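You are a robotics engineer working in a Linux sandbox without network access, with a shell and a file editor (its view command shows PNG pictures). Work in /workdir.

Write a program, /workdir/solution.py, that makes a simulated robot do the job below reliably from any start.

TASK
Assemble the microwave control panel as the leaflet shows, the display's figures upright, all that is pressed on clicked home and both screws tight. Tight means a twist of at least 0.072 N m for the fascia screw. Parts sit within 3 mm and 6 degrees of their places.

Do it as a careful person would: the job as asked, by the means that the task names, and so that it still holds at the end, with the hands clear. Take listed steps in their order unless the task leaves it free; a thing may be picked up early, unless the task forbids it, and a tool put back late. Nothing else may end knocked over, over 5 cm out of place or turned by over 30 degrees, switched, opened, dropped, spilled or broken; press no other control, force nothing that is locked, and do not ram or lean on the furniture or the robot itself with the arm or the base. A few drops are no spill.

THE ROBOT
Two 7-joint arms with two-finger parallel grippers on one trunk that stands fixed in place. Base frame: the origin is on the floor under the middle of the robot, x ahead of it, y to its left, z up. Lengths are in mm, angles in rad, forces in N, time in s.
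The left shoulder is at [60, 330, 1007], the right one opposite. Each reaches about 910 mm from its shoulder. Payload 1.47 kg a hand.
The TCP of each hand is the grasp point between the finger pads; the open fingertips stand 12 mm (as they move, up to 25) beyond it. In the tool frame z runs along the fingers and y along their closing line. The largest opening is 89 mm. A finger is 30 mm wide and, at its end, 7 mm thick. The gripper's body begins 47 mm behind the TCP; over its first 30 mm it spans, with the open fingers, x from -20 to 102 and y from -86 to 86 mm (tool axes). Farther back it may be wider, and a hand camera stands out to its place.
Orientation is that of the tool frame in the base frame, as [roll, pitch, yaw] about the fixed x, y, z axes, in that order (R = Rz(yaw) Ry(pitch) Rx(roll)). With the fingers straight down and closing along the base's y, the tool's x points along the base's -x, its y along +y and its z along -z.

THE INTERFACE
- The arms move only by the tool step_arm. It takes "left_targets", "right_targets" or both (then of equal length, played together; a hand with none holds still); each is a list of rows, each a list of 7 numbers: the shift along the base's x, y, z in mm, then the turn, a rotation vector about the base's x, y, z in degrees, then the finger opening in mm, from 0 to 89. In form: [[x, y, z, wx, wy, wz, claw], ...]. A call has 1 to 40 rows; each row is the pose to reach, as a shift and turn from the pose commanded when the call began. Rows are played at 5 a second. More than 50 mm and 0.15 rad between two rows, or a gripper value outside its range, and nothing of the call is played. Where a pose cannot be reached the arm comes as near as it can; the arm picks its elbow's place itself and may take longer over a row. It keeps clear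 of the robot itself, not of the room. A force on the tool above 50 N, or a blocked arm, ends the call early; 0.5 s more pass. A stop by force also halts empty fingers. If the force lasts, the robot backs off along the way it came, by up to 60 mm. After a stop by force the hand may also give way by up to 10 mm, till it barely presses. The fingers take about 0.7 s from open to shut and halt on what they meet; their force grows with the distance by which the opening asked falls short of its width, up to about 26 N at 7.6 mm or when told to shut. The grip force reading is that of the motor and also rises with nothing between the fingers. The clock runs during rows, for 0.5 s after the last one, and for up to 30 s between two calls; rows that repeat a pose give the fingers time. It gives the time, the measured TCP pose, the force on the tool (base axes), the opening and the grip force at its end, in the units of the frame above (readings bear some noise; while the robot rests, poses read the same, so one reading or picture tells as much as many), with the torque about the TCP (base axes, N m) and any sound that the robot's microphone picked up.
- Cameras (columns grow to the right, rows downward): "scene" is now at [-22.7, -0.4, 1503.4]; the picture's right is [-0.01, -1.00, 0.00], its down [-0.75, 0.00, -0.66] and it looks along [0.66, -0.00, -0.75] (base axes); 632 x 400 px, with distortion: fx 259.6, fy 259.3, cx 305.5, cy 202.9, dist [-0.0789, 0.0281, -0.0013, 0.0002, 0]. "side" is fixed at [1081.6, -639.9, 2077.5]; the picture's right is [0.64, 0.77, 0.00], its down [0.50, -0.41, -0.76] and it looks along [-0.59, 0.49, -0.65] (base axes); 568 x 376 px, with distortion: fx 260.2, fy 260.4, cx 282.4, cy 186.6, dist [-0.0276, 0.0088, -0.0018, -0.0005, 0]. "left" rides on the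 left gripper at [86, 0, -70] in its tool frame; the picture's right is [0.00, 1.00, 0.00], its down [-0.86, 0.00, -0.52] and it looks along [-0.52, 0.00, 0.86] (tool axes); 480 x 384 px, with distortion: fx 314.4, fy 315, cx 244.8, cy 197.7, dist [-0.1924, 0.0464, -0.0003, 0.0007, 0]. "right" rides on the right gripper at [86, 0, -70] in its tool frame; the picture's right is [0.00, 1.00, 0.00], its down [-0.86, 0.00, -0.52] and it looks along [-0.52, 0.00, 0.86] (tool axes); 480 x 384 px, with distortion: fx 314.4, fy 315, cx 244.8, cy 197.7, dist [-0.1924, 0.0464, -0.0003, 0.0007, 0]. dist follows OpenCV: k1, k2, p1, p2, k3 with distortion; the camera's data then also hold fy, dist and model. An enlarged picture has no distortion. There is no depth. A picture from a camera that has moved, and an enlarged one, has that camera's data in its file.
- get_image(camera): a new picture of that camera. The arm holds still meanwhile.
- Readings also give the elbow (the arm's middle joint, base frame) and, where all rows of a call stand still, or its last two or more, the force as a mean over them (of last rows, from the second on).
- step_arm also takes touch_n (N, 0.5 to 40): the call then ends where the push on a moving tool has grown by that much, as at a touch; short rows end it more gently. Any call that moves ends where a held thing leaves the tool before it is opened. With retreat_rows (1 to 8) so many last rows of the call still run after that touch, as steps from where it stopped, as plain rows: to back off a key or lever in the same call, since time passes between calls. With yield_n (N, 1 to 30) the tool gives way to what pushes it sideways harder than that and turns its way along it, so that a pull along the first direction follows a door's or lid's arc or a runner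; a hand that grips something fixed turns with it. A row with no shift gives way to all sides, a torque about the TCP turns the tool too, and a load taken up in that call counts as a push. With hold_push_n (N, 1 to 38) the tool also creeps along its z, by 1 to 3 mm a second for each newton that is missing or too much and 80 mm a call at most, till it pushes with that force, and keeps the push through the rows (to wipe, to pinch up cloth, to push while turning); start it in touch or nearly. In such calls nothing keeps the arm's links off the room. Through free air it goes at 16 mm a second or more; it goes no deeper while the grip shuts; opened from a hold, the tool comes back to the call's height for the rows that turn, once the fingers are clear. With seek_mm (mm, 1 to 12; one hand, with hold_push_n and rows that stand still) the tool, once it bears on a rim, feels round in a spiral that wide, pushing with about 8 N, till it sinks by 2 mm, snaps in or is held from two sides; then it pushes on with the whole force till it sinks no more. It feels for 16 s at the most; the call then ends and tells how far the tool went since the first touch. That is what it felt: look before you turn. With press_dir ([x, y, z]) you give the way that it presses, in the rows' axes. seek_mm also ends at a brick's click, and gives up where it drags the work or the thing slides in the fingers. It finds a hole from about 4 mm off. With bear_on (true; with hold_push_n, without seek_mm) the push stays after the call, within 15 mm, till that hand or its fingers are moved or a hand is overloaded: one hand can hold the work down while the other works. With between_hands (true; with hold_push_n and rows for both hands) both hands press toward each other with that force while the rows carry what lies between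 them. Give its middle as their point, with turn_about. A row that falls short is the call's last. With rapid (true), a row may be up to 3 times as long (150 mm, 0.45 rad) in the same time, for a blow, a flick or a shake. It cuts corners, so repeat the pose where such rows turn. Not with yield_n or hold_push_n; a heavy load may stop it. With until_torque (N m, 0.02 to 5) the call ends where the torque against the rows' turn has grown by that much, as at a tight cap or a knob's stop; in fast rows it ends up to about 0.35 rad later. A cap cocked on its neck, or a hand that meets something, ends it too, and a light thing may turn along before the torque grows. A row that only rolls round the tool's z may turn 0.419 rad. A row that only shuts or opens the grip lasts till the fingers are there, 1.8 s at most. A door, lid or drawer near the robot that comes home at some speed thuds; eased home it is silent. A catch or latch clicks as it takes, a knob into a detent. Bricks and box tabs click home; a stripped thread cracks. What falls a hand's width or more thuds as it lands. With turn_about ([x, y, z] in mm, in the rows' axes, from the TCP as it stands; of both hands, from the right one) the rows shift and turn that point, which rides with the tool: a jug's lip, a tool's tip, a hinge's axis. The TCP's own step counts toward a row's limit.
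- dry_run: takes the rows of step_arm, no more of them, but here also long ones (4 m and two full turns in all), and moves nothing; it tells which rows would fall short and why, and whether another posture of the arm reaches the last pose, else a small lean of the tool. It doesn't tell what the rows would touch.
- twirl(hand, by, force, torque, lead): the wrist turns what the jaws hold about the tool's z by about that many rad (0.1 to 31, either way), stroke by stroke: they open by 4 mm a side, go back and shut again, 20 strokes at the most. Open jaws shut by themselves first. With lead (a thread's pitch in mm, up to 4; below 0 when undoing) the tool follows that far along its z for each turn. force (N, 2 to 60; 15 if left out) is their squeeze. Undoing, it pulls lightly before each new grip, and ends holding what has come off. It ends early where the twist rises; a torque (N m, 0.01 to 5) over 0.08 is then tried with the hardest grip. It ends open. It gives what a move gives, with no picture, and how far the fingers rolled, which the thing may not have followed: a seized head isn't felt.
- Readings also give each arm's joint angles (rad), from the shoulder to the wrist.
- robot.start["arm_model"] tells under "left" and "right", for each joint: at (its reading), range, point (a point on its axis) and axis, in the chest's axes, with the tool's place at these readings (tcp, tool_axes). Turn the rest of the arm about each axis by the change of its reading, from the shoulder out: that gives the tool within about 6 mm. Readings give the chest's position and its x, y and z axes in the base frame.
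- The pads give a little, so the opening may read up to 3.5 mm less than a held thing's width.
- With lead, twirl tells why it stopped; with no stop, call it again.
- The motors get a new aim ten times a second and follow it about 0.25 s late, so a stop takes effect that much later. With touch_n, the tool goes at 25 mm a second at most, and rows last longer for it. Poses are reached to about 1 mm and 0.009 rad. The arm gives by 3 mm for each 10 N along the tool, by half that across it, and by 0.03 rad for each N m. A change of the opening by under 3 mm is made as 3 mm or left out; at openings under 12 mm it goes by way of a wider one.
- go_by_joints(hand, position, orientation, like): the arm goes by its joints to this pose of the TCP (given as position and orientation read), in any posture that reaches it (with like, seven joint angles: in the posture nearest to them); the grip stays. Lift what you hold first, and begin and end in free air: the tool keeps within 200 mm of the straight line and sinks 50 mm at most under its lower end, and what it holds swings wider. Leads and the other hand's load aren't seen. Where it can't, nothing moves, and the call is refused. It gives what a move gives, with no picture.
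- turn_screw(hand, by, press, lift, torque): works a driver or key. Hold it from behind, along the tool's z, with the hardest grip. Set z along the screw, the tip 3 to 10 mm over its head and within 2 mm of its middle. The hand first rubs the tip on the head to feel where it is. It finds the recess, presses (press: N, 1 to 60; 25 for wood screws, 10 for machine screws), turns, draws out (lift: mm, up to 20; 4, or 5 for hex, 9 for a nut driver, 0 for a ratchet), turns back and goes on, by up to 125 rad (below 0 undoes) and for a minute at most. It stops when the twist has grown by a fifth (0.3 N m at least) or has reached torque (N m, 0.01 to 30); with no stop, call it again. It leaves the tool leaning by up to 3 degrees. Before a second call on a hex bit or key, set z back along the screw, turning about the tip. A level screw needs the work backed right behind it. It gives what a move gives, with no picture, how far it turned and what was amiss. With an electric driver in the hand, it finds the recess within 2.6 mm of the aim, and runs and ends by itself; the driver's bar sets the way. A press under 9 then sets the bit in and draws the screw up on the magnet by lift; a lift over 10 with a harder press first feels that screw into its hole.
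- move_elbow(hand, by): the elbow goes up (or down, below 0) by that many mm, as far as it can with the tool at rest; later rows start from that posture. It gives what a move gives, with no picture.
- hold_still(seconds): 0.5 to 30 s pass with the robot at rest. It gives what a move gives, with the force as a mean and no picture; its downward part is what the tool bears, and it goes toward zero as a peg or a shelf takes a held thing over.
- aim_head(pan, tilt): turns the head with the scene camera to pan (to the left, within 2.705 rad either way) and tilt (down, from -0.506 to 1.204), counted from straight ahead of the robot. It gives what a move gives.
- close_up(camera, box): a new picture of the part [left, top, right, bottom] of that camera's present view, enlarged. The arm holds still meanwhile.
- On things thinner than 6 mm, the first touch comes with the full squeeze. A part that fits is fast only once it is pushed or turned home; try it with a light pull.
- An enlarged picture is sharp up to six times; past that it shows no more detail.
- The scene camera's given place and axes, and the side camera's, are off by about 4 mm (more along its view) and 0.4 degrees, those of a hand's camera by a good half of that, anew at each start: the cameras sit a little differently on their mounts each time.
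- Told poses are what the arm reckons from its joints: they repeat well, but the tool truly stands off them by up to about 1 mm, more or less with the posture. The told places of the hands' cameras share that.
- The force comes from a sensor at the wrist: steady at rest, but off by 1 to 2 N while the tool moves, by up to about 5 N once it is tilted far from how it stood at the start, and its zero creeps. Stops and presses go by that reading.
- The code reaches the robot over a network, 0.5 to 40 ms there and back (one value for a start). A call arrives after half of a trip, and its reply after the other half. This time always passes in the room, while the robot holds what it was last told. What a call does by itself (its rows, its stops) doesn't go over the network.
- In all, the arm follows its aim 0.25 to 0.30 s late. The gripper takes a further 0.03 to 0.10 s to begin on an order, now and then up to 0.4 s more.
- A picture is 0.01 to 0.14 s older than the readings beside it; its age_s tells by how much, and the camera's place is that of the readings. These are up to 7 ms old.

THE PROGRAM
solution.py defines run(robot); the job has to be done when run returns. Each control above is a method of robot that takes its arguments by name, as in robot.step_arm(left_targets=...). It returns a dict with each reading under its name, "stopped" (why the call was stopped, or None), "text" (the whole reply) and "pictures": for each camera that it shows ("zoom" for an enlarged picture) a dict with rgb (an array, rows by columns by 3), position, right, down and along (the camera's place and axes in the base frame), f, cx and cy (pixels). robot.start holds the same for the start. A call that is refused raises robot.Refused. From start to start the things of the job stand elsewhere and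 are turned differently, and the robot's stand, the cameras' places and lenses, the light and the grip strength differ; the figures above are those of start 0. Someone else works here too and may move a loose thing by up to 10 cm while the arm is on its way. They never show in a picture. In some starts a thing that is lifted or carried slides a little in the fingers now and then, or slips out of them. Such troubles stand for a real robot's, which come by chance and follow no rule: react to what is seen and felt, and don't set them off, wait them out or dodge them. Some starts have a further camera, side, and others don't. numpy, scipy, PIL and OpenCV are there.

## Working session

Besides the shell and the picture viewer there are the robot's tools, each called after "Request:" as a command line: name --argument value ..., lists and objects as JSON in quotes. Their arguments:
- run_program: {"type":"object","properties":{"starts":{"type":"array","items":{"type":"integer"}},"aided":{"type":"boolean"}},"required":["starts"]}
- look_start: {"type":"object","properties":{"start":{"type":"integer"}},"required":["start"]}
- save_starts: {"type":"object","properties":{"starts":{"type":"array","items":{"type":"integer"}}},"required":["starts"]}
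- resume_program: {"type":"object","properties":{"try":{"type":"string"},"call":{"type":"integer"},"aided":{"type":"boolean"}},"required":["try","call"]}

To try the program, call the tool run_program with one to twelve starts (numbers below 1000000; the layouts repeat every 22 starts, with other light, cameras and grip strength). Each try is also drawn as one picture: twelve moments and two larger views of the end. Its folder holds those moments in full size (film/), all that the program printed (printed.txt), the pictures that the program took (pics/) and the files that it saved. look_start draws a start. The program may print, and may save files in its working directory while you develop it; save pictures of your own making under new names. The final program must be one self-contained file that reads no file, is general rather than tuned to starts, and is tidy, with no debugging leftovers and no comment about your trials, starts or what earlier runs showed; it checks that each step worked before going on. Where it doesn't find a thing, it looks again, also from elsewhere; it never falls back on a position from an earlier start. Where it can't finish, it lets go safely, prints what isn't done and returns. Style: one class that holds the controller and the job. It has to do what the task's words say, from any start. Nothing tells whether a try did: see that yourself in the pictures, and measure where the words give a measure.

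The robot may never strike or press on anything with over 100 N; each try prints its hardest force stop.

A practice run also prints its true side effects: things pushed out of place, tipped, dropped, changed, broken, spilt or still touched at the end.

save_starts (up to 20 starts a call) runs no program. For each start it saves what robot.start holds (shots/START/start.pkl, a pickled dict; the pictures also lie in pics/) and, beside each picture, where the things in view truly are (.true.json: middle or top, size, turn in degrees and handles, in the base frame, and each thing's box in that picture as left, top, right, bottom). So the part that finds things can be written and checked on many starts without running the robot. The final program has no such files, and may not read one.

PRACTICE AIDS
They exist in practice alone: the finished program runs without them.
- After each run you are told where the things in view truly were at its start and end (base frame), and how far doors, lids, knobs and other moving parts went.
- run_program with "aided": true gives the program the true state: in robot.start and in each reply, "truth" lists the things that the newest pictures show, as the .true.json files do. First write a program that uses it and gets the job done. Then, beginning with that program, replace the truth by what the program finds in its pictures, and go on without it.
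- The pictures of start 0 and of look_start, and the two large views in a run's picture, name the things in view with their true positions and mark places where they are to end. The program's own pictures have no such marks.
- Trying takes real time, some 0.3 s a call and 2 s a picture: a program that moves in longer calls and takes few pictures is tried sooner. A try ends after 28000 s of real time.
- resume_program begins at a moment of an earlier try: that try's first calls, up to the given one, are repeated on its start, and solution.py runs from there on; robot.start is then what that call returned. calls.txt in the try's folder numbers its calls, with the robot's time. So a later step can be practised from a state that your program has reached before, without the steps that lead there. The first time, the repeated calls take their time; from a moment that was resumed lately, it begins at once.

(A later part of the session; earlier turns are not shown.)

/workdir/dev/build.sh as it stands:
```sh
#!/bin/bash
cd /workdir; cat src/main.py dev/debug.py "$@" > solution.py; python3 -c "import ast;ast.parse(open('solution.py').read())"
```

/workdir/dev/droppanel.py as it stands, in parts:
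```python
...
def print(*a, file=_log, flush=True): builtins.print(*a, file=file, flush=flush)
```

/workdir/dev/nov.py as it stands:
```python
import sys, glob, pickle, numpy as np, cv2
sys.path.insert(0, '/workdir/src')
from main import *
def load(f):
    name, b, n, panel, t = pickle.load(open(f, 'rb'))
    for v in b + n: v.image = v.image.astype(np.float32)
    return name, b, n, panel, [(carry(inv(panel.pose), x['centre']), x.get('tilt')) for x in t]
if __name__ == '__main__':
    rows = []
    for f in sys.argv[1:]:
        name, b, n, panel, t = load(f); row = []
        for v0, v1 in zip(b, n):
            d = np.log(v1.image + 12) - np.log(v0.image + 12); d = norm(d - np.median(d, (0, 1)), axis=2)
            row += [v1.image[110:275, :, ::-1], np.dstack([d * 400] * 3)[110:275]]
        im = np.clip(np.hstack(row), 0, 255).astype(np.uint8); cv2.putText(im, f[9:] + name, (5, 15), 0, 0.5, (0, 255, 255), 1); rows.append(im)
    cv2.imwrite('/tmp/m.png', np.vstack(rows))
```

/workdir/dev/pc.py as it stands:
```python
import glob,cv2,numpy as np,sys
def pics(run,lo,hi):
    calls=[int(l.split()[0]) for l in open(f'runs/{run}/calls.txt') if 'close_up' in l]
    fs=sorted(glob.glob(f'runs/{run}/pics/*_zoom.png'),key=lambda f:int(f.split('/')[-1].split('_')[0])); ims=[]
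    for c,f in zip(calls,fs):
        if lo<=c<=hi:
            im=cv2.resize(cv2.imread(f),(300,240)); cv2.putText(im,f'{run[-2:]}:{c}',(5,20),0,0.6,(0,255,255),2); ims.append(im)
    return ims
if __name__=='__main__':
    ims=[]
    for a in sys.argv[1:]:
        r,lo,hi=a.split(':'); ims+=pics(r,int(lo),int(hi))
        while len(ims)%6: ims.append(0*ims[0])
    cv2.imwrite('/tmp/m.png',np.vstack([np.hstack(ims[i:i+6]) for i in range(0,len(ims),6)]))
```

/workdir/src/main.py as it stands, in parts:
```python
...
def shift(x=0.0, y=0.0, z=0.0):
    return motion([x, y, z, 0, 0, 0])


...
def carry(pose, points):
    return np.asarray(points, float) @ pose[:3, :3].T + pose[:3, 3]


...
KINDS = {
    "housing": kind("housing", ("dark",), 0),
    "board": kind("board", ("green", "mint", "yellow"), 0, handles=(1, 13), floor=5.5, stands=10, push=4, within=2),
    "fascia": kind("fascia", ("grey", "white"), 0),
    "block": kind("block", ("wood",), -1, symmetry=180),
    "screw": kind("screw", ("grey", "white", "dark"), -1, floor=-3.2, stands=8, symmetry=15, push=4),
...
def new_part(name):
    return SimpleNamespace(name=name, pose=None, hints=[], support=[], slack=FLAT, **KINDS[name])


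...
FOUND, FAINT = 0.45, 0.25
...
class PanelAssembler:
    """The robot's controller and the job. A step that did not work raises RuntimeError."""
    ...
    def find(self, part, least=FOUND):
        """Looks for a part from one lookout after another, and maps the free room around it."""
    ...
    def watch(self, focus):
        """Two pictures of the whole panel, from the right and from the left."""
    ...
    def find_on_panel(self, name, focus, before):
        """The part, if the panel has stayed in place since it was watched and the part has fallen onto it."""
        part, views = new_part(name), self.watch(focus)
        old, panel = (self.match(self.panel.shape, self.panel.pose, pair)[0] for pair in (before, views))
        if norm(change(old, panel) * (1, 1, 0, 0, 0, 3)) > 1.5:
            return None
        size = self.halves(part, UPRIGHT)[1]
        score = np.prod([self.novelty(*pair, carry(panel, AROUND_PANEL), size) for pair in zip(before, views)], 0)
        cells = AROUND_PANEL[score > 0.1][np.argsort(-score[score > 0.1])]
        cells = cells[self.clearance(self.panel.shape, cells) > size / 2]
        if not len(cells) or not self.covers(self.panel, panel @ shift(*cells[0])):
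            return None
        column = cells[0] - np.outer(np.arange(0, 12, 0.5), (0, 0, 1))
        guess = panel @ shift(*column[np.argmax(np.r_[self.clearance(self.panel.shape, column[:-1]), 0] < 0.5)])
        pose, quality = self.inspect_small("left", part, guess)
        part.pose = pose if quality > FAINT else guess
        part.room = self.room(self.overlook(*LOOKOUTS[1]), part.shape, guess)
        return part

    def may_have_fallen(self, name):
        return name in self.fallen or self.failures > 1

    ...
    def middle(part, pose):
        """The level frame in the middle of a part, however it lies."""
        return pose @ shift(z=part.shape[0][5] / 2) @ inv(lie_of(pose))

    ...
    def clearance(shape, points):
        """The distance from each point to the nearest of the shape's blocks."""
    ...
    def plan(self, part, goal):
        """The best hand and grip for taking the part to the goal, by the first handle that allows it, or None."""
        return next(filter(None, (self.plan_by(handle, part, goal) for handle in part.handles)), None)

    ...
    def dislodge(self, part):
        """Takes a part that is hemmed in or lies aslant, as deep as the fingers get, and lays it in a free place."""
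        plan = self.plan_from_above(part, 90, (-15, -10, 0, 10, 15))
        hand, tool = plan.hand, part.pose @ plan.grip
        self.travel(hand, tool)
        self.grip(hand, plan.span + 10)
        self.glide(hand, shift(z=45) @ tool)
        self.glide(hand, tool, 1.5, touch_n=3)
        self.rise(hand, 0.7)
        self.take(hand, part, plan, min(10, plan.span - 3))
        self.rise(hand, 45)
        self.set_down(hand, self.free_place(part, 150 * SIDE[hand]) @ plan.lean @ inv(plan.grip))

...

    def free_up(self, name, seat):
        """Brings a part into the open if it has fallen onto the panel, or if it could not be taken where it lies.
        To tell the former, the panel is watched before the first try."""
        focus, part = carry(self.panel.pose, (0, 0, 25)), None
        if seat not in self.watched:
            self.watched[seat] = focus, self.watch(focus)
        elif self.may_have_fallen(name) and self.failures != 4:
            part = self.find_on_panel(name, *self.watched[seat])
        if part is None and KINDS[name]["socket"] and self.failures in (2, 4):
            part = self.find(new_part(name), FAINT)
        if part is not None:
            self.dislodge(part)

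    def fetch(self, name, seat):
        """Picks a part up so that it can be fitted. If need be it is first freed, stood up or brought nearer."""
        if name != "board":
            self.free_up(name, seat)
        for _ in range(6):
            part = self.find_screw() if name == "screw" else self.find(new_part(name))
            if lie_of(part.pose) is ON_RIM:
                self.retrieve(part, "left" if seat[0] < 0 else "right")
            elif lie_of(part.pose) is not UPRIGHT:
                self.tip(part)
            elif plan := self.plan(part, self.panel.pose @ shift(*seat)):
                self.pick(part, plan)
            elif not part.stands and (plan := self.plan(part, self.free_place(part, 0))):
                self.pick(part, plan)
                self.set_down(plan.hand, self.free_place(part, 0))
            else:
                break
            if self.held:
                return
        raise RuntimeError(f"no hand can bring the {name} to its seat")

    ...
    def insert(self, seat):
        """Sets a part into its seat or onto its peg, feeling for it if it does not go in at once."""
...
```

```bash
cd /workdir && python3 - <<'EOF'
s = open('src/main.py').read()
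old = '''        part.pose = pose if quality > FAINT else guess
'''
new = '''        loose = self.clearance(self.panel.shape, carry(inv(panel), [self.middle(part, pose)[:3, 3]]))[0] > -1
        part.pose = pose if loose and quality > FAINT else guess
'''
assert old in s; s = s.replace(old, new)
old = '''        """Takes a part that is hemmed in or lies aslant, as deep as the fingers get, and lays it in a free place."""
'''
new = '''        """Takes a part that is hemmed in or lies aslant, as deep as the fingers get, and lays it in a free place.
        What they get must be wider than the panel's shafts and stems."""
'''
assert old in s; s = s.replace(old, new)
s = s.replace('min(10, plan.span - 3)', 'min(10, plan.span - 7.2)')
old = s[s.index('    def free_up(self'):s.index('    def fetch(self')]
new = '''    def free_up(self, name, seat):
        """Watches the panel before the first try. Later tries bring the part into the open if it has fallen onto
        the panel, or if it could not be taken where it lies. One of them looks on the table alone."""
        focus, part = carry(self.panel.pose, (0, 0, 25)), None
        if seat not in self.watched:
            self.watched[seat] = focus, self.watch(focus)
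        elif self.may_have_fallen(name) and self.failures != 4:
            part = self.find_on_panel(name, *self.watched[seat])
        if part is None and KINDS[name]["socket"] and self.failures in (2, 4):
            part = self.find(new_part(name), FAINT)
        if part is not None:
            self.dislodge(part)

'''
s = s.replace(old, new)
open('src/main.py', 'w').write(s)
EOF
awk 'length>120' src/main.py; cp src/main.py src/main_v16.py; cp src/main.py solution.py
cat > /tmp/t.py <<'EOF'
import sys, os; sys.path.insert(0, '/workdir/dev')
from nov import *
for f in sorted(glob.glob('/workdir/runs/107_start4/nov*.pkl'))[:3]:
    name, b, n, panel, t = load(f)
    P = PanelAssembler.__new__(PanelAssembler); P.panel = panel
    P.watch = lambda f: n; P.inspect_small = lambda h, p, g: (shift(1) @ g, 1); P.overlook = lambda *a: n[0]
    r = P.find_on_panel(name, None, b)
    print(name, r and np.round((inv(panel.pose) @ r.pose)[:3, 3], 1), [np.round(x[0]) for x in t])
EOF
python3 /tmp/t.py; grep -c "" solution.py; grep -n "note\|debug" solution.py
```

```text
screw [-132.4    9.1   46.1] [array([270., 111.,  17.]), array([-133.,    8.,   51.])]
blue button [13.6 11.1 43.6] [array([15., 10., 48.])]
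white button [68.4  1.3 43.4] [array([67.,  2., 48.])]
1379
1339:        """Takes the hands up, and notes whether a part has slipped out of them."""
```

Request:
run_program --starts '[77,78,79,80,81,82,83,84,85,87,220,221]'

```text
start 77: the program ran to its end; ended at 1416 s after 953 calls; force stops 0; side effects: none; picture: runs/108_start77/film.png
truly, at the start (base frame, mm): panel housing middle [632.0, 78.0, 759.0], turned -94.0 degrees; panel circuit board middle [731.0, 55.0, 768.0], turned -88.0 degrees; panel fascia middle [855.0, 30.0, 755.0], turned -100.0 degrees; display module middle [545.0, 259.0, 751.0], turned -74.0 degrees; plug-in relay middle [727.0, 315.0, 748.0], turned -116.0 degrees; plug-in relay middle [640.0, 287.0, 748.0], turned -115.0 degrees; buzzer middle [605.0, 410.0, 747.0], turned -124.0 degrees; blue panel button middle [607.0, -140.0, 746.0], turned -60.0 degrees; yellow panel button middle [551.0, -61.0, 746.0], turned -61.0 degrees; white panel button middle [668.0, -306.0, 746.0], turned -112.0 degrees; red panel button middle [557.0, -151.0, 746.0], turned -80.0 degrees; green panel button middle [650.0, -238.0, 746.0], turned -115.0 degrees; panel knob middle [801.0, 313.0, 748.0], turned -94.0 degrees; panel knob middle [749.0, 364.0, 748.0], turned -101.0 degrees; fascia screw middle [715.0, -230.0, 757.0], turned -85.0 degrees; fascia screw middle [718.0, -266.0, 757.0], turned -85.0 degrees
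truly, at the end (base frame, mm): panel housing middle [632.0, 78.0, 759.0], turned -94.0 degrees; panel circuit board middle [632.0, 78.0, 774.0], turned -94.0 degrees; panel fascia middle [632.0, 78.0, 767.0], turned -94.0 degrees; display module middle [637.0, 148.0, 769.0], turned -94.0 degrees; plug-in relay middle [638.0, 10.0, 767.0], turned -94.0 degrees; plug-in relay middle [641.0, 48.0, 767.0], turned -94.0 degrees; buzzer middle [637.0, -25.0, 765.0], turned -131.0 degrees; blue panel button middle [621.0, 93.0, 789.0], turned -34.0 degrees; yellow panel button middle [619.0, 67.0, 789.0], turned -21.0 degrees; white panel button middle [617.0, 41.0, 789.0], turned -41.0 degrees; red panel button middle [615.0, 15.0, 789.0], turned -26.0 degrees; green panel button middle [614.0, -11.0, 789.0], turned -58.0 degrees; panel knob middle [623.0, -47.0, 792.0], turned -144.0 degrees; panel knob middle [641.0, 204.0, 792.0], turned -105.0 degrees; fascia screw middle [621.0, -79.0, 777.0], turned -97.0 degrees; fascia screw middle [643.0, 236.0, 777.0], turned -111.0 degrees
The panel is assembled.

start 78: the program ran to its end; ended at 1388 s after 954 calls; force stops 0; side effects: none; picture: runs/108_start78/film.png
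truly, at the start (base frame, mm): panel housing middle [637.0, 59.0, 759.0], turned -93.0 degrees; panel circuit board middle [747.0, 68.0, 768.0], turned -87.0 degrees; panel fascia middle [862.0, 84.0, 755.0], turned -87.0 degrees; display module middle [607.0, 334.0, 751.0], turned -103.0 degrees; plug-in relay middle [562.0, 171.0, 748.0], turned -68.0 degrees; plug-in relay middle [643.0, 275.0, 748.0], turned -62.0 degrees; buzzer middle [763.0, 308.0, 747.0], turned -76.0 degrees; blue panel button middle [691.0, -273.0, 746.0], turned -99.0 degrees; yellow panel button middle [539.0, -201.0, 746.0], turned -60.0 degrees; white panel button middle [552.0, -258.0, 746.0], turned -102.0 degrees; red panel button middle [665.0, -206.0, 746.0], turned -90.0 degrees; green panel button middle [624.0, -157.0, 746.0], turned -123.0 degrees; panel knob middle [726.0, 262.0, 748.0], turned -74.0 degrees; panel knob middle [781.0, 375.0, 748.0], turned -109.0 degrees; fascia screw middle [741.0, -165.0, 757.0], turned -68.0 degrees; fascia screw middle [755.0, -198.0, 757.0], turned -68.0 degrees
truly, at the end (base frame, mm): panel housing middle [636.0, 59.0, 759.0], turned -93.0 degrees; panel circuit board middle [636.0, 60.0, 774.0], turned -93.0 degrees; panel fascia middle [636.0, 60.0, 767.0], turned -93.0 degrees; display module middle [639.0, 129.0, 770.0], turned -93.0 degrees; plug-in relay middle [645.0, 29.0, 767.0], turned -93.0 degrees; plug-in relay middle [643.0, -9.0, 767.0], turned -93.0 degrees; buzzer middle [642.0, -44.0, 765.0], turned -64.0 degrees; blue panel button middle [625.0, 74.0, 789.0], turned -57.0 degrees; yellow panel button middle [623.0, 48.0, 789.0], turned -4.0 degrees; white panel button middle [622.0, 22.0, 789.0], turned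 -45.0 degrees; red panel button middle [620.0, -4.0, 789.0], turned -33.0 degrees; green panel button middle [619.0, -30.0, 789.0], turned -67.0 degrees; panel knob middle [642.0, 185.0, 792.0], turned -80.0 degrees; panel knob middle [629.0, -66.0, 792.0], turned -157.0 degrees; fascia screw middle [628.0, -98.0, 777.0], turned -81.0 degrees; fascia screw middle [644.0, 217.0, 777.0], turned -86.0 degrees
The panel is assembled.

start 79: the program ran to its end; ended at 1462 s after 992 calls; force stops 0; side effects: none; picture: runs/108_start79/film.png
truly, at the start (base frame, mm): panel housing middle [620.0, 48.0, 759.0], turned -96.0 degrees; panel circuit board middle [732.0, 14.0, 768.0], turned -86.0 degrees; panel fascia middle [812.0, 47.0, 755.0], turned -91.0 degrees; display module middle [594.0, 326.0, 751.0], turned -102.0 degrees; plug-in relay middle [663.0, 261.0, 748.0], turned -88.0 degrees; plug-in relay middle [643.0, 380.0, 748.0], turned -112.0 degrees; buzzer middle [661.0, 438.0, 747.0], turned -124.0 degrees; blue panel button middle [526.0, -161.0, 746.0], turned -98.0 degrees; yellow panel button middle [620.0, -186.0, 746.0], turned -72.0 degrees; white panel button middle [580.0, -300.0, 746.0], turned -72.0 degrees; red panel button middle [532.0, -70.0, 746.0], turned -94.0 degrees; green panel button middle [661.0, -189.0, 746.0], turned -80.0 degrees; panel knob middle [706.0, 321.0, 748.0], turned -104.0 degrees; panel knob middle [800.0, 298.0, 748.0], turned -87.0 degrees
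truly, at the end (base frame, mm): panel housing middle [620.0, 49.0, 759.0], turned -96.0 degrees; panel circuit board middle [619.0, 49.0, 774.0], turned -96.0 degrees; panel fascia middle [619.0, 49.0, 767.0], turned -96.0 degrees; display module middle [627.0, 119.0, 770.0], turned -96.0 degrees; plug-in relay middle [623.0, -20.0, 767.0], turned -96.0 degrees; plug-in relay middle [627.0, 18.0, 767.0], turned -96.0 degrees; buzzer middle [620.0, -55.0, 765.0], turned -130.0 degrees; blue panel button middle [609.0, 64.0, 789.0], turned -24.0 degrees; yellow panel button middle [606.0, 38.0, 789.0], turned -18.0 degrees; white panel button middle [603.0, 13.0, 789.0], turned -4.0 degrees; red panel button middle [600.0, -13.0, 789.0], turned -55.0 degrees; green panel button middle [598.0, -39.0, 789.0], turned -27.0 degrees; panel knob middle [633.0, 174.0, 792.0], turned -109.0 degrees; panel knob middle [606.0, -76.0, 792.0], turned -139.0 degrees; fascia screw middle [602.0, -108.0, 777.0], turned -144.0 degrees; purple screwdriver middle [702.0, -383.0, 755.0], turned -16.0 degrees
Try 1 to click button 1 on failed: the fingers did not get the blue button.
The panel is assembled.

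start 80: the program ran to its end; ended at 1354 s after 939 calls; force stops 0; side effects: none; picture: runs/108_start80/film.png
truly, at the start (base frame, mm): panel housing middle [606.0, 15.0, 759.0], turned -100.0 degrees; panel circuit board middle [730.0, -7.0, 768.0], turned -97.0 degrees; panel fascia middle [827.0, -21.0, 755.0], turned -95.0 degrees; display module middle [537.0, 283.0, 751.0], turned -121.0 degrees; plug-in relay middle [770.0, 232.0, 748.0], turned -87.0 degrees; plug-in relay middle [623.0, 338.0, 748.0], turned -66.0 degrees; buzzer middle [676.0, 359.0, 747.0], turned -125.0 degrees; blue panel button middle [554.0, -218.0, 746.0], turned -95.0 degrees; yellow panel button middle [624.0, -202.0, 746.0], turned -95.0 degrees; white panel button middle [568.0, -287.0, 746.0], turned -68.0 degrees; red panel button middle [696.0, -216.0, 746.0], turned -85.0 degrees; green panel button middle [653.0, -242.0, 746.0], turned -72.0 degrees; panel knob middle [730.0, 227.0, 748.0], turned -96.0 degrees; panel knob middle [662.0, 232.0, 748.0], turned -66.0 degrees; fascia screw middle [750.0, -192.0, 757.0], turned -90.0 degrees; fascia screw middle [750.0, -228.0, 757.0], turned -90.0 degrees
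truly, at the end (base frame, mm): panel housing middle [606.0, 15.0, 759.0], turned -101.0 degrees; panel circuit board middle [606.0, 15.0, 774.0], turned -101.0 degrees; panel fascia middle [606.0, 16.0, 767.0], turned -101.0 degrees; display module middle [618.0, 84.0, 769.0], turned -101.0 degrees; plug-in relay middle [604.0, -54.0, 767.0], turned -101.0 degrees; plug-in relay middle [611.0, -17.0, 767.0], turned -101.0 degrees; buzzer middle [598.0, -88.0, 765.0], turned -120.0 degrees; blue panel button middle [596.0, 31.0, 789.0], turned -75.0 degrees; yellow panel button middle [592.0, 5.0, 789.0], turned -43.0 degrees; white panel button middle [587.0, -20.0, 789.0], turned -4.0 degrees; red panel button middle [582.0, -46.0, 789.0], turned -36.0 degrees; green panel button middle [577.0, -71.0, 789.0], turned -21.0 degrees; panel knob middle [582.0, -109.0, 792.0], turned -135.0 degrees; panel knob middle [629.0, 139.0, 792.0], turned -61.0 degrees; fascia screw middle [577.0, -140.0, 777.0], turned -116.0 degrees; fascia screw middle [635.0, 170.0, 777.0], turned -95.0 degrees
The panel is assembled.

start 81: the program ran to its end; ended at 702 s after 644 calls; force stops 0; side effects: none; picture: runs/108_start81/film.png
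truly, at the start (base frame, mm): panel housing middle [608.0, 29.0, 759.0], turned -103.0 degrees; panel circuit board middle [758.0, 6.0, 768.0], turned -90.0 degrees; panel fascia middle [847.0, 67.0, 755.0], turned -85.0 degrees; display module middle [588.0, 342.0, 751.0], turned -109.0 degrees; plug-in relay middle [704.0, 245.0, 748.0], turned -79.0 degrees; plug-in relay middle [699.0, 355.0, 748.0], turned -59.0 degrees; buzzer middle [756.0, 369.0, 747.0], turned -115.0 degrees; blue panel button middle [568.0, -221.0, 746.0], turned -93.0 degrees; yellow panel button middle [603.0, -206.0, 746.0], turned -67.0 degrees; white panel button middle [517.0, -199.0, 746.0], turned -83.0 degrees; red panel button middle [640.0, -188.0, 746.0], turned -109.0 degrees; green panel button middle [528.0, -253.0, 746.0], turned -128.0 degrees; panel knob middle [755.0, 225.0, 748.0], turned -75.0 degrees; panel knob middle [821.0, 315.0, 748.0], turned -86.0 degrees; fascia screw middle [734.0, -199.0, 757.0], turned -116.0 degrees; fascia screw middle [718.0, -231.0, 757.0], turned -116.0 degrees
truly, at the end (base frame, mm): panel housing middle [608.0, 29.0, 759.0], turned -103.0 degrees; panel circuit board middle [608.0, 29.0, 774.0], turned -103.0 degrees; panel fascia middle [847.0, 67.0, 755.0], turned -85.0 degrees; display module middle [579.0, 136.0, 759.0], turned 162.0 degrees; plug-in relay middle [704.0, 245.0, 748.0], turned -79.0 degrees; plug-in relay middle [699.0, 355.0, 748.0], turned -59.0 degrees; buzzer middle [756.0, 369.0, 747.0], turned -115.0 degrees; yellow panel button middle [603.0, -206.0, 746.0], turned -67.0 degrees; white panel button middle [517.0, -199.0, 746.0], turned -83.0 degrees; red panel button middle [640.0, -188.0, 746.0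], turned -109.0 degrees; green panel button middle [528.0, -253.0, 746.0], turned -128.0 degrees; panel knob middle [755.0, 225.0, 748.0], turned -75.0 degrees; panel knob middle [821.0, 315.0, 748.0], turned -86.0 degrees; fascia screw middle [734.0, -199.0, 757.0], turned -116.0 degrees; fascia screw middle [718.0, -231.0, 757.0], turned -116.0 degrees
Try 1 to click a display on failed: the left hand met something on its way down.
Try 2 to click a display on failed: the part slipped out of the fingers.
Try 3 to click a display on failed: the display is nowhere to be seen.
Try 4 to click a display on failed: the display is nowhere to be seen.
Try 5 to click a display on failed: the display is nowhere to be seen.
Try 6 to click a display on failed: the display is nowhere to be seen.
Not done: click a display on, click a buzzer on, click a relay on, click a relay on, fit the fascia, set the left screw in, set the right screw in, tighten the left screw, tighten the right screw, read the buttons' colours, click button 1 on, click button 2 on, click button 3 on, click button 4 on, click button 5 on, click knob 1 on, click knob 2 on.

start 82: the program ran to its end; ended at 1441 s after 978 calls; force stops 0; side effects: none; picture: runs/108_start82/film.png
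truly, at the start (base frame, mm): panel housing middle [605.0, 22.0, 759.0], turned -98.0 degrees; panel circuit board middle [720.0, 94.0, 768.0], turned -90.0 degrees; panel fascia middle [823.0, -22.0, 755.0], turned -87.0 degrees; display module middle [605.0, 311.0, 751.0], turned -105.0 degrees; plug-in relay middle [776.0, 247.0, 748.0], turned -79.0 degrees; plug-in relay middle [716.0, 330.0, 748.0], turned -97.0 degrees; buzzer middle [723.0, 417.0, 747.0], turned -73.0 degrees; blue panel button middle [778.0, -245.0, 746.0], turned -107.0 degrees; yellow panel button middle [521.0, -108.0, 746.0], turned -74.0 degrees; white panel button middle [665.0, -329.0, 746.0], turned -114.0 degrees; red panel button middle [568.0, -196.0, 746.0], turned -101.0 degrees; green panel button middle [524.0, -193.0, 746.0], turned -111.0 degrees; panel knob middle [648.0, 238.0, 748.0], turned -101.0 degrees; panel knob middle [813.0, 379.0, 748.0], turned -82.0 degrees; fascia screw middle [739.0, -149.0, 757.0], turned -117.0 degrees; fascia screw middle [723.0, -181.0, 757.0], turned -117.0 degrees
truly, at the end (base frame, mm): panel housing middle [605.0, 22.0, 759.0], turned -98.0 degrees; panel circuit board middle [605.0, 22.0, 774.0], turned -98.0 degrees; panel fascia middle [606.0, 23.0, 767.0], turned -98.0 degrees; display module middle [615.0, 92.0, 769.0], turned -98.0 degrees; plug-in relay middle [607.0, -46.0, 767.0], turned -98.0 degrees; plug-in relay middle [612.0, -9.0, 767.0], turned -98.0 degrees; buzzer middle [603.0, -81.0, 765.0], turned -80.0 degrees; blue panel button middle [595.0, 38.0, 789.0], turned -70.0 degrees; yellow panel button middle [592.0, 12.0, 789.0], turned -21.0 degrees; white panel button middle [588.0, -14.0, 789.0],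 turned -48.0 degrees; red panel button middle [584.0, -39.0, 789.0], turned -50.0 degrees; green panel button middle [581.0, -65.0, 789.0], turned -59.0 degrees; panel knob middle [623.0, 147.0, 792.0], turned -94.0 degrees; panel knob middle [588.0, -102.0, 792.0], turned -121.0 degrees; fascia screw middle [583.0, -134.0, 777.0], turned -146.0 degrees; fascia screw middle [627.0, 179.0, 777.0], turned -128.0 degrees
The panel is assembled.

start 83: the program ran to its end; ended at 624 s after 426 calls; force stops 0; side effects: none; picture: runs/108_start83/film.png
truly, at the start (base frame, mm): panel housing middle [601.0, 34.0, 759.0], turned -79.0 degrees; panel circuit board middle [732.0, 78.0, 768.0], turned -96.0 degrees; panel fascia middle [822.0, 81.0, 755.0], turned -92.0 degrees; display module middle [614.0, 340.0, 751.0], turned -125.0 degrees; plug-in relay middle [682.0, 265.0, 748.0], turned -101.0 degrees; plug-in relay middle [616.0, 242.0, 748.0], turned -87.0 degrees; buzzer middle [559.0, 348.0, 747.0], turned -58.0 degrees; blue panel button middle [711.0, -161.0, 746.0], turned -117.0 degrees; yellow panel button middle [554.0, -172.0, 746.0], turned -55.0 degrees; white panel button middle [741.0, -262.0, 746.0], turned -129.0 degrees; red panel button middle [606.0, -187.0, 746.0], turned -62.0 degrees; green panel button middle [631.0, -279.0, 746.0], turned -122.0 degrees; panel knob middle [773.0, 298.0, 748.0], turned -76.0 degrees; panel knob middle [841.0, 379.0, 748.0], turned -123.0 degrees; fascia screw middle [759.0, -178.0, 757.0], turned -87.0 degrees; fascia screw middle [760.0, -214.0, 757.0], turned -87.0 degrees
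truly, at the end (base frame, mm): panel housing middle [601.0, 34.0, 759.0], turned -79.0 degrees; panel circuit board middle [600.0, 34.0, 774.0], turned -79.0 degrees; panel fascia middle [822.0, 81.0, 755.0], turned -92.0 degrees; display module middle [587.0, 103.0, 770.0], turned -79.0 degrees; plug-in relay middle [616.0, 249.0, 748.0], turned -97.0 degrees; plug-in relay middle [604.0, 18.0, 766.0], turned -98.0 degrees; buzzer middle [632.0, -65.0, 765.0], turned -32.0 degrees; blue panel button middle [711.0, -161.0, 746.0], turned -117.0 degrees; yellow panel button middle [554.0, -172.0, 746.0], turned -55.0 degrees; white panel button middle [741.0, -262.0, 746.0], turned -129.0 degrees; red panel button middle [606.0, -187.0, 746.0], turned -62.0 degrees; green panel button middle [631.0, -279.0, 746.0], turned -122.0 degrees; panel knob middle [773.0, 298.0, 748.0], turned -76.0 degrees; panel knob middle [841.0, 379.0, 748.0], turned -123.0 degrees; fascia screw middle [759.0, -178.0, 757.0], turned -87.0 degrees; fascia screw middle [760.0, -214.0, 757.0], turned -87.0 degrees
Try 1 to click a relay on failed: the part slipped out of the fingers.
Try 2 to click a relay on failed: the left hand met something on its way down.
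Try 3 to click a relay on failed: the left hand met something on its way down.
Try 4 to click a relay on failed: the relay does not go into its seat.
Try 5 to click a relay on failed: the fingers did not get the relay.
Try 6 to click a relay on failed: the fingers did not get the relay.
Not done: click a relay on, click a relay on, fit the fascia, set the left screw in, set the right screw in, tighten the left screw, tighten the right screw, read the buttons' colours, click button 1 on, click button 2 on, click button 3 on, click button 4 on, click button 5 on, click knob 1 on, click knob 2 on.

start 84: the program ran to its end; ended at 1377 s after 952 calls; force stops 0; side effects: none; picture: runs/108_start84/film.png
truly, at the start (base frame, mm): panel housing middle [607.0, 73.0, 759.0], turned -88.0 degrees; panel circuit board middle [735.0, 40.0, 768.0], turned -85.0 degrees; panel fascia middle [851.0, -31.0, 755.0], turned -96.0 degrees; display module middle [647.0, 335.0, 751.0], turned -98.0 degrees; plug-in relay middle [678.0, 215.0, 748.0], turned -104.0 degrees; plug-in relay middle [589.0, 378.0, 748.0], turned -81.0 degrees; buzzer middle [689.0, 317.0, 747.0], turned -55.0 degrees; blue panel button middle [725.0, -239.0, 746.0], turned -108.0 degrees; yellow panel button middle [551.0, -140.0, 746.0], turned -72.0 degrees; white panel button middle [558.0, -254.0, 746.0], turned -76.0 degrees; red panel button middle [679.0, -193.0, 746.0], turned -110.0 degrees; green panel button middle [685.0, -140.0, 746.0], turned -77.0 degrees; panel knob middle [875.0, 233.0, 748.0], turned -100.0 degrees; panel knob middle [734.0, 337.0, 748.0], turned -88.0 degrees; fascia screw middle [739.0, -147.0, 757.0], turned -62.0 degrees; fascia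 screw middle [756.0, -179.0, 757.0], turned -62.0 degrees
truly, at the end (base frame, mm): panel housing middle [607.0, 73.0, 759.0], turned -88.0 degrees; panel circuit board middle [606.0, 73.0, 774.0], turned -88.0 degrees; panel fascia middle [606.0, 74.0, 767.0], turned -88.0 degrees; display module middle [604.0, 143.0, 770.0], turned -88.0 degrees; plug-in relay middle [620.0, 5.0, 767.0], turned -88.0 degrees; plug-in relay middle [618.0, 43.0, 767.0], turned -88.0 degrees; buzzer middle [622.0, -29.0, 765.0], turned -38.0 degrees; blue panel button middle [594.0, 87.0, 789.0], turned -91.0 degrees; yellow panel button middle [595.0, 61.0, 789.0], turned -9.0 degrees; white panel button middle [596.0, 35.0, 789.0], turned -14.0 degrees; red panel button middle [597.0, 9.0, 789.0], turned -48.0 degrees; green panel button middle [598.0, -17.0, 789.0], turned -16.0 degrees; panel knob middle [611.0, -53.0, 792.0], turned -129.0 degrees; panel knob middle [602.0, 199.0, 792.0], turned -85.0 degrees; fascia screw middle [601.0, 231.0, 777.0], turned -57.0 degrees; fascia screw middle [613.0, -85.0, 777.0], turned -85.0 degrees
The panel is assembled.

start 85: the program ran to its end; ended at 1471 s after 1000 calls; force stops 0; side effects: none; picture: runs/108_start85/film.png
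truly, at the start (base frame, mm): panel housing middle [602.0, 35.0, 759.0], turned -84.0 degrees; panel circuit board middle [715.0, 9.0, 768.0], turned -82.0 degrees; panel fascia middle [811.0, 80.0, 755.0], turned -90.0 degrees; display module middle [581.0, 267.0, 751.0], turned -94.0 degrees; plug-in relay middle [726.0, 221.0, 748.0], turned -53.0 degrees; plug-in relay middle [719.0, 286.0, 748.0], turned -82.0 degrees; buzzer middle [804.0, 374.0, 747.0], turned -120.0 degrees; blue panel button middle [571.0, -274.0, 746.0], turned -110.0 degrees; yellow panel button middle [548.0, -184.0, 746.0], turned -119.0 degrees; white panel button middle [626.0, -174.0, 746.0], turned -123.0 degrees; red panel button middle [650.0, -235.0, 746.0], turned -90.0 degrees; green panel button middle [678.0, -204.0, 746.0], turned -99.0 degrees; panel knob middle [771.0, 289.0, 748.0], turned -108.0 degrees; panel knob middle [641.0, 420.0, 748.0], turned -120.0 degrees; fascia screw middle [723.0, -179.0, 757.0], turned -84.0 degrees; fascia screw middle [727.0, -215.0, 757.0], turned -84.0 degrees
truly, at the end (base frame, mm): panel housing middle [602.0, 35.0, 759.0], turned -84.0 degrees; panel circuit board middle [601.0, 35.0, 774.0], turned -84.0 degrees; panel fascia middle [602.0, 35.0, 767.0], turned -84.0 degrees; display module middle [594.0, 104.0, 770.0], turned -84.0 degrees; plug-in relay middle [619.0, -32.0, 767.0], turned -84.0 degrees; white panel button middle [593.0, -4.0, 789.0], turned -58.0 degrees; red panel button middle [596.0, -30.0, 789.0], turned -24.0 degrees; green panel button middle [599.0, -56.0, 789.0], turned -33.0 degrees; panel knob middle [614.0, -91.0, 792.0], turned -147.0 degrees; panel knob middle [588.0, 160.0, 792.0], turned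 -174.0 degrees; fascia screw middle [618.0, -122.0, 777.0], turned -99.0 degrees; purple screwdriver middle [737.0, -328.0, 755.0], turned 24.0 degrees
Try 1 to click a relay on failed: it is not where it was seen.
The panel is assembled.

start 87: the program ran to its end; ended at 1426 s after 974 calls; force stops 0; side effects: none; picture: runs/108_start87/film.png
truly, at the start (base frame, mm): panel housing middle [612.0, 23.0, 759.0], turned -83.0 degrees; panel circuit board middle [728.0, 53.0, 768.0], turned -96.0 degrees; panel fascia middle [823.0, 66.0, 755.0], turned -89.0 degrees; display module middle [581.0, 326.0, 751.0], turned -119.0 degrees; plug-in relay middle [667.0, 255.0, 748.0], turned -100.0 degrees; plug-in relay middle [715.0, 346.0, 748.0], turned -52.0 degrees; buzzer middle [640.0, 292.0, 747.0], turned -93.0 degrees; blue panel button middle [700.0, -123.0, 746.0], turned -78.0 degrees; yellow panel button middle [622.0, -204.0, 746.0], turned -111.0 degrees; white panel button middle [518.0, -322.0, 746.0], turned -90.0 degrees; red panel button middle [554.0, -223.0, 746.0], turned -68.0 degrees; green panel button middle [700.0, -286.0, 746.0], turned -70.0 degrees; panel knob middle [664.0, 340.0, 748.0], turned -59.0 degrees; panel knob middle [824.0, 368.0, 748.0], turned -75.0 degrees; fascia screw middle [713.0, -179.0, 757.0], turned -67.0 degrees; fascia screw middle [727.0, -212.0, 757.0], turned -67.0 degrees
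truly, at the end (base frame, mm): panel housing middle [612.0, 23.0, 759.0], turned -83.0 degrees; panel circuit board middle [612.0, 23.0, 774.0], turned -84.0 degrees; panel fascia middle [612.0, 24.0, 767.0], turned -84.0 degrees; display module middle [604.0, 93.0, 770.0], turned -83.0 degrees; plug-in relay middle [630.0, -43.0, 767.0], turned -84.0 degrees; plug-in relay middle [626.0, -5.0, 767.0], turned -84.0 degrees; buzzer middle [635.0, -78.0, 765.0], turned -86.0 degrees; blue panel button middle [598.0, 36.0, 789.0], turned -57.0 degrees; yellow panel button middle [601.0, 10.0, 789.0], turned -44.0 degrees; red panel button middle [607.0, -42.0, 789.0], turned -1.0 degrees; green panel button middle [610.0, -67.0, 789.0], turned 11.0 degrees; panel knob middle [598.0, 149.0, 792.0], turned -98.0 degrees; panel knob middle [626.0, -102.0, 792.0], turned -114.0 degrees; fascia screw middle [630.0, -134.0, 777.0], turned -87.0 degrees; fascia screw middle [594.0, 180.0, 777.0], turned -65.0 degrees; purple screwdriver middle [656.0, -388.0, 755.0], turned -36.0 degrees
Try 1 to click a relay on failed: it is not where it was seen.
The panel is assembled.

start 220: the program ran to its end; ended at 1384 s after 955 calls; force stops 0; side effects: none; picture: runs/108_start220/film.png
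truly, at the start (base frame, mm): panel housing middle [608.0, 13.0, 759.0], turned -72.0 degrees; panel circuit board middle [741.0, 29.0, 768.0], turned -89.0 degrees; panel fascia middle [818.0, 6.0, 755.0], turned -93.0 degrees; display module middle [625.0, 312.0, 751.0], turned -60.0 degrees; plug-in relay middle [672.0, 218.0, 748.0], turned -90.0 degrees; plug-in relay middle [593.0, 395.0, 748.0], turned -120.0 degrees; buzzer middle [641.0, 413.0, 747.0], turned -75.0 degrees; blue panel button middle [744.0, -180.0, 746.0], turned -92.0 degrees; yellow panel button middle [567.0, -229.0, 746.0], turned -113.0 degrees; white panel button middle [641.0, -315.0, 746.0], turned -109.0 degrees; red panel button middle [698.0, -195.0, 746.0], turned -86.0 degrees; green panel button middle [557.0, -271.0, 746.0], turned -89.0 degrees; panel knob middle [688.0, 324.0, 748.0], turned -73.0 degrees; panel knob middle [762.0, 415.0, 748.0], turned -73.0 degrees; fascia screw middle [720.0, -250.0, 757.0], turned -116.0 degrees; fascia screw middle [705.0, -282.0, 757.0], turned -116.0 degrees
truly, at the end (base frame, mm): panel housing middle [608.0, 12.0, 759.0], turned -72.0 degrees; panel circuit board middle [608.0, 13.0, 774.0], turned -72.0 degrees; panel fascia middle [608.0, 12.0, 767.0], turned -72.0 degrees; display module middle [586.0, 79.0, 769.0], turned -71.0 degrees; plug-in relay middle [640.0, -49.0, 767.0], turned -72.0 degrees; plug-in relay middle [628.0, -13.0, 767.0], turned -72.0 degrees; buzzer middle [652.0, -81.0, 765.0], turned -55.0 degrees; blue panel button middle [592.0, 22.0, 789.0], turned -73.0 degrees; yellow panel button middle [600.0, -3.0, 789.0], turned -19.0 degrees; white panel button middle [608.0, -27.0, 789.0], turned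 -15.0 degrees; red panel button middle [617.0, -52.0, 789.0], turned -8.0 degrees; green panel button middle [625.0, -77.0, 789.0], turned 5.0 degrees; panel knob middle [568.0, 132.0, 792.0], turned -99.0 degrees; panel knob middle [647.0, -107.0, 792.0], turned -114.0 degrees; fascia screw middle [658.0, -138.0, 777.0], turned -135.0 degrees; fascia screw block middle [712.0, -266.0, 748.0], turned -116.0 degrees
The panel is assembled.

start 221: the program ran to its end; ended at 1409 s after 956 calls; force stops 0; side effects: none; picture: runs/108_start221/film.png
truly, at the start (base frame, mm): panel housing middle [643.0, 70.0, 759.0], turned -85.0 degrees; panel circuit board middle [740.0, 50.0, 768.0], turned -90.0 degrees; panel fascia middle [822.0, 78.0, 755.0], turned -94.0 degrees; display module middle [610.0, 300.0, 751.0], turned -63.0 degrees; plug-in relay middle [678.0, 282.0, 748.0], turned -82.0 degrees; plug-in relay middle [628.0, 366.0, 748.0], turned -71.0 degrees; buzzer middle [603.0, 447.0, 747.0], turned -50.0 degrees; blue panel button middle [741.0, -251.0, 746.0], turned -63.0 degrees; yellow panel button middle [564.0, -164.0, 746.0], turned -86.0 degrees; white panel button middle [602.0, -272.0, 746.0], turned -88.0 degrees; red panel button middle [707.0, -153.0, 746.0], turned -95.0 degrees; green panel button middle [719.0, -193.0, 746.0], turned -88.0 degrees; panel knob middle [719.0, 332.0, 748.0], turned -116.0 degrees; panel knob middle [774.0, 387.0, 748.0], turned -104.0 degrees; fascia screw middle [777.0, -156.0, 757.0], turned -98.0 degrees; fascia screw middle [772.0, -192.0, 757.0], turned -98.0 degrees
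truly, at the end (base frame, mm): panel housing middle [642.0, 71.0, 759.0], turned -85.0 degrees; panel circuit board middle [642.0, 71.0, 774.0], turned -85.0 degrees; panel fascia middle [642.0, 71.0, 767.0], turned -85.0 degrees; display module middle [635.0, 140.0, 769.0], turned -84.0 degrees; plug-in relay middle [659.0, 4.0, 767.0], turned -85.0 degrees; plug-in relay middle [655.0, 42.0, 767.0], turned -85.0 degrees; buzzer middle [663.0, -31.0, 765.0], turned -45.0 degrees; blue panel button middle [628.0, 83.0, 789.0], turned -26.0 degrees; yellow panel button middle [631.0, 58.0, 789.0], turned -110.0 degrees; red panel button middle [636.0, 6.0, 789.0], turned -29.0 degrees; green panel button middle [638.0, -20.0, 789.0], turned -23.0 degrees; panel knob middle [630.0, 196.0, 792.0], turned -111.0 degrees; panel knob middle [653.0, -55.0, 792.0], turned -144.0 degrees; fascia screw middle [657.0, -87.0, 777.0], turned -112.0 degrees; fascia screw middle [627.0, 228.0, 777.0], turned -83.0 degrees; purple screwdriver middle [615.0, -378.0, 755.0], turned 14.0 degrees
The panel is assembled.
```

```bash
cd /workdir; python3 - <<'EOF'
import sys; sys.path.insert(0,'dev')
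from pc import *
ims = pics('108_start81', 92, 175)[:24]
ims = [cv2.resize(i, (250, 200)) for i in ims]
while len(ims) % 8: ims.append(0 * ims[0])
cv2.imwrite('/tmp/m.png', np.vstack([np.hstack(ims[i:i+8]) for i in range(0, len(ims), 8)]))
ims = pics('108_start83', 190, 430)
print(len(ims))
ims = [cv2.resize(i, (200, 160)) for i in ims]
while len(ims) % 10: ims.append(0 * ims[0])
cv2.imwrite('/tmp/m2.png', np.vstack([np.hstack(ims[i:i+10]) for i in range(0, len(ims), 10)]))
EOF
```

```text
65
```

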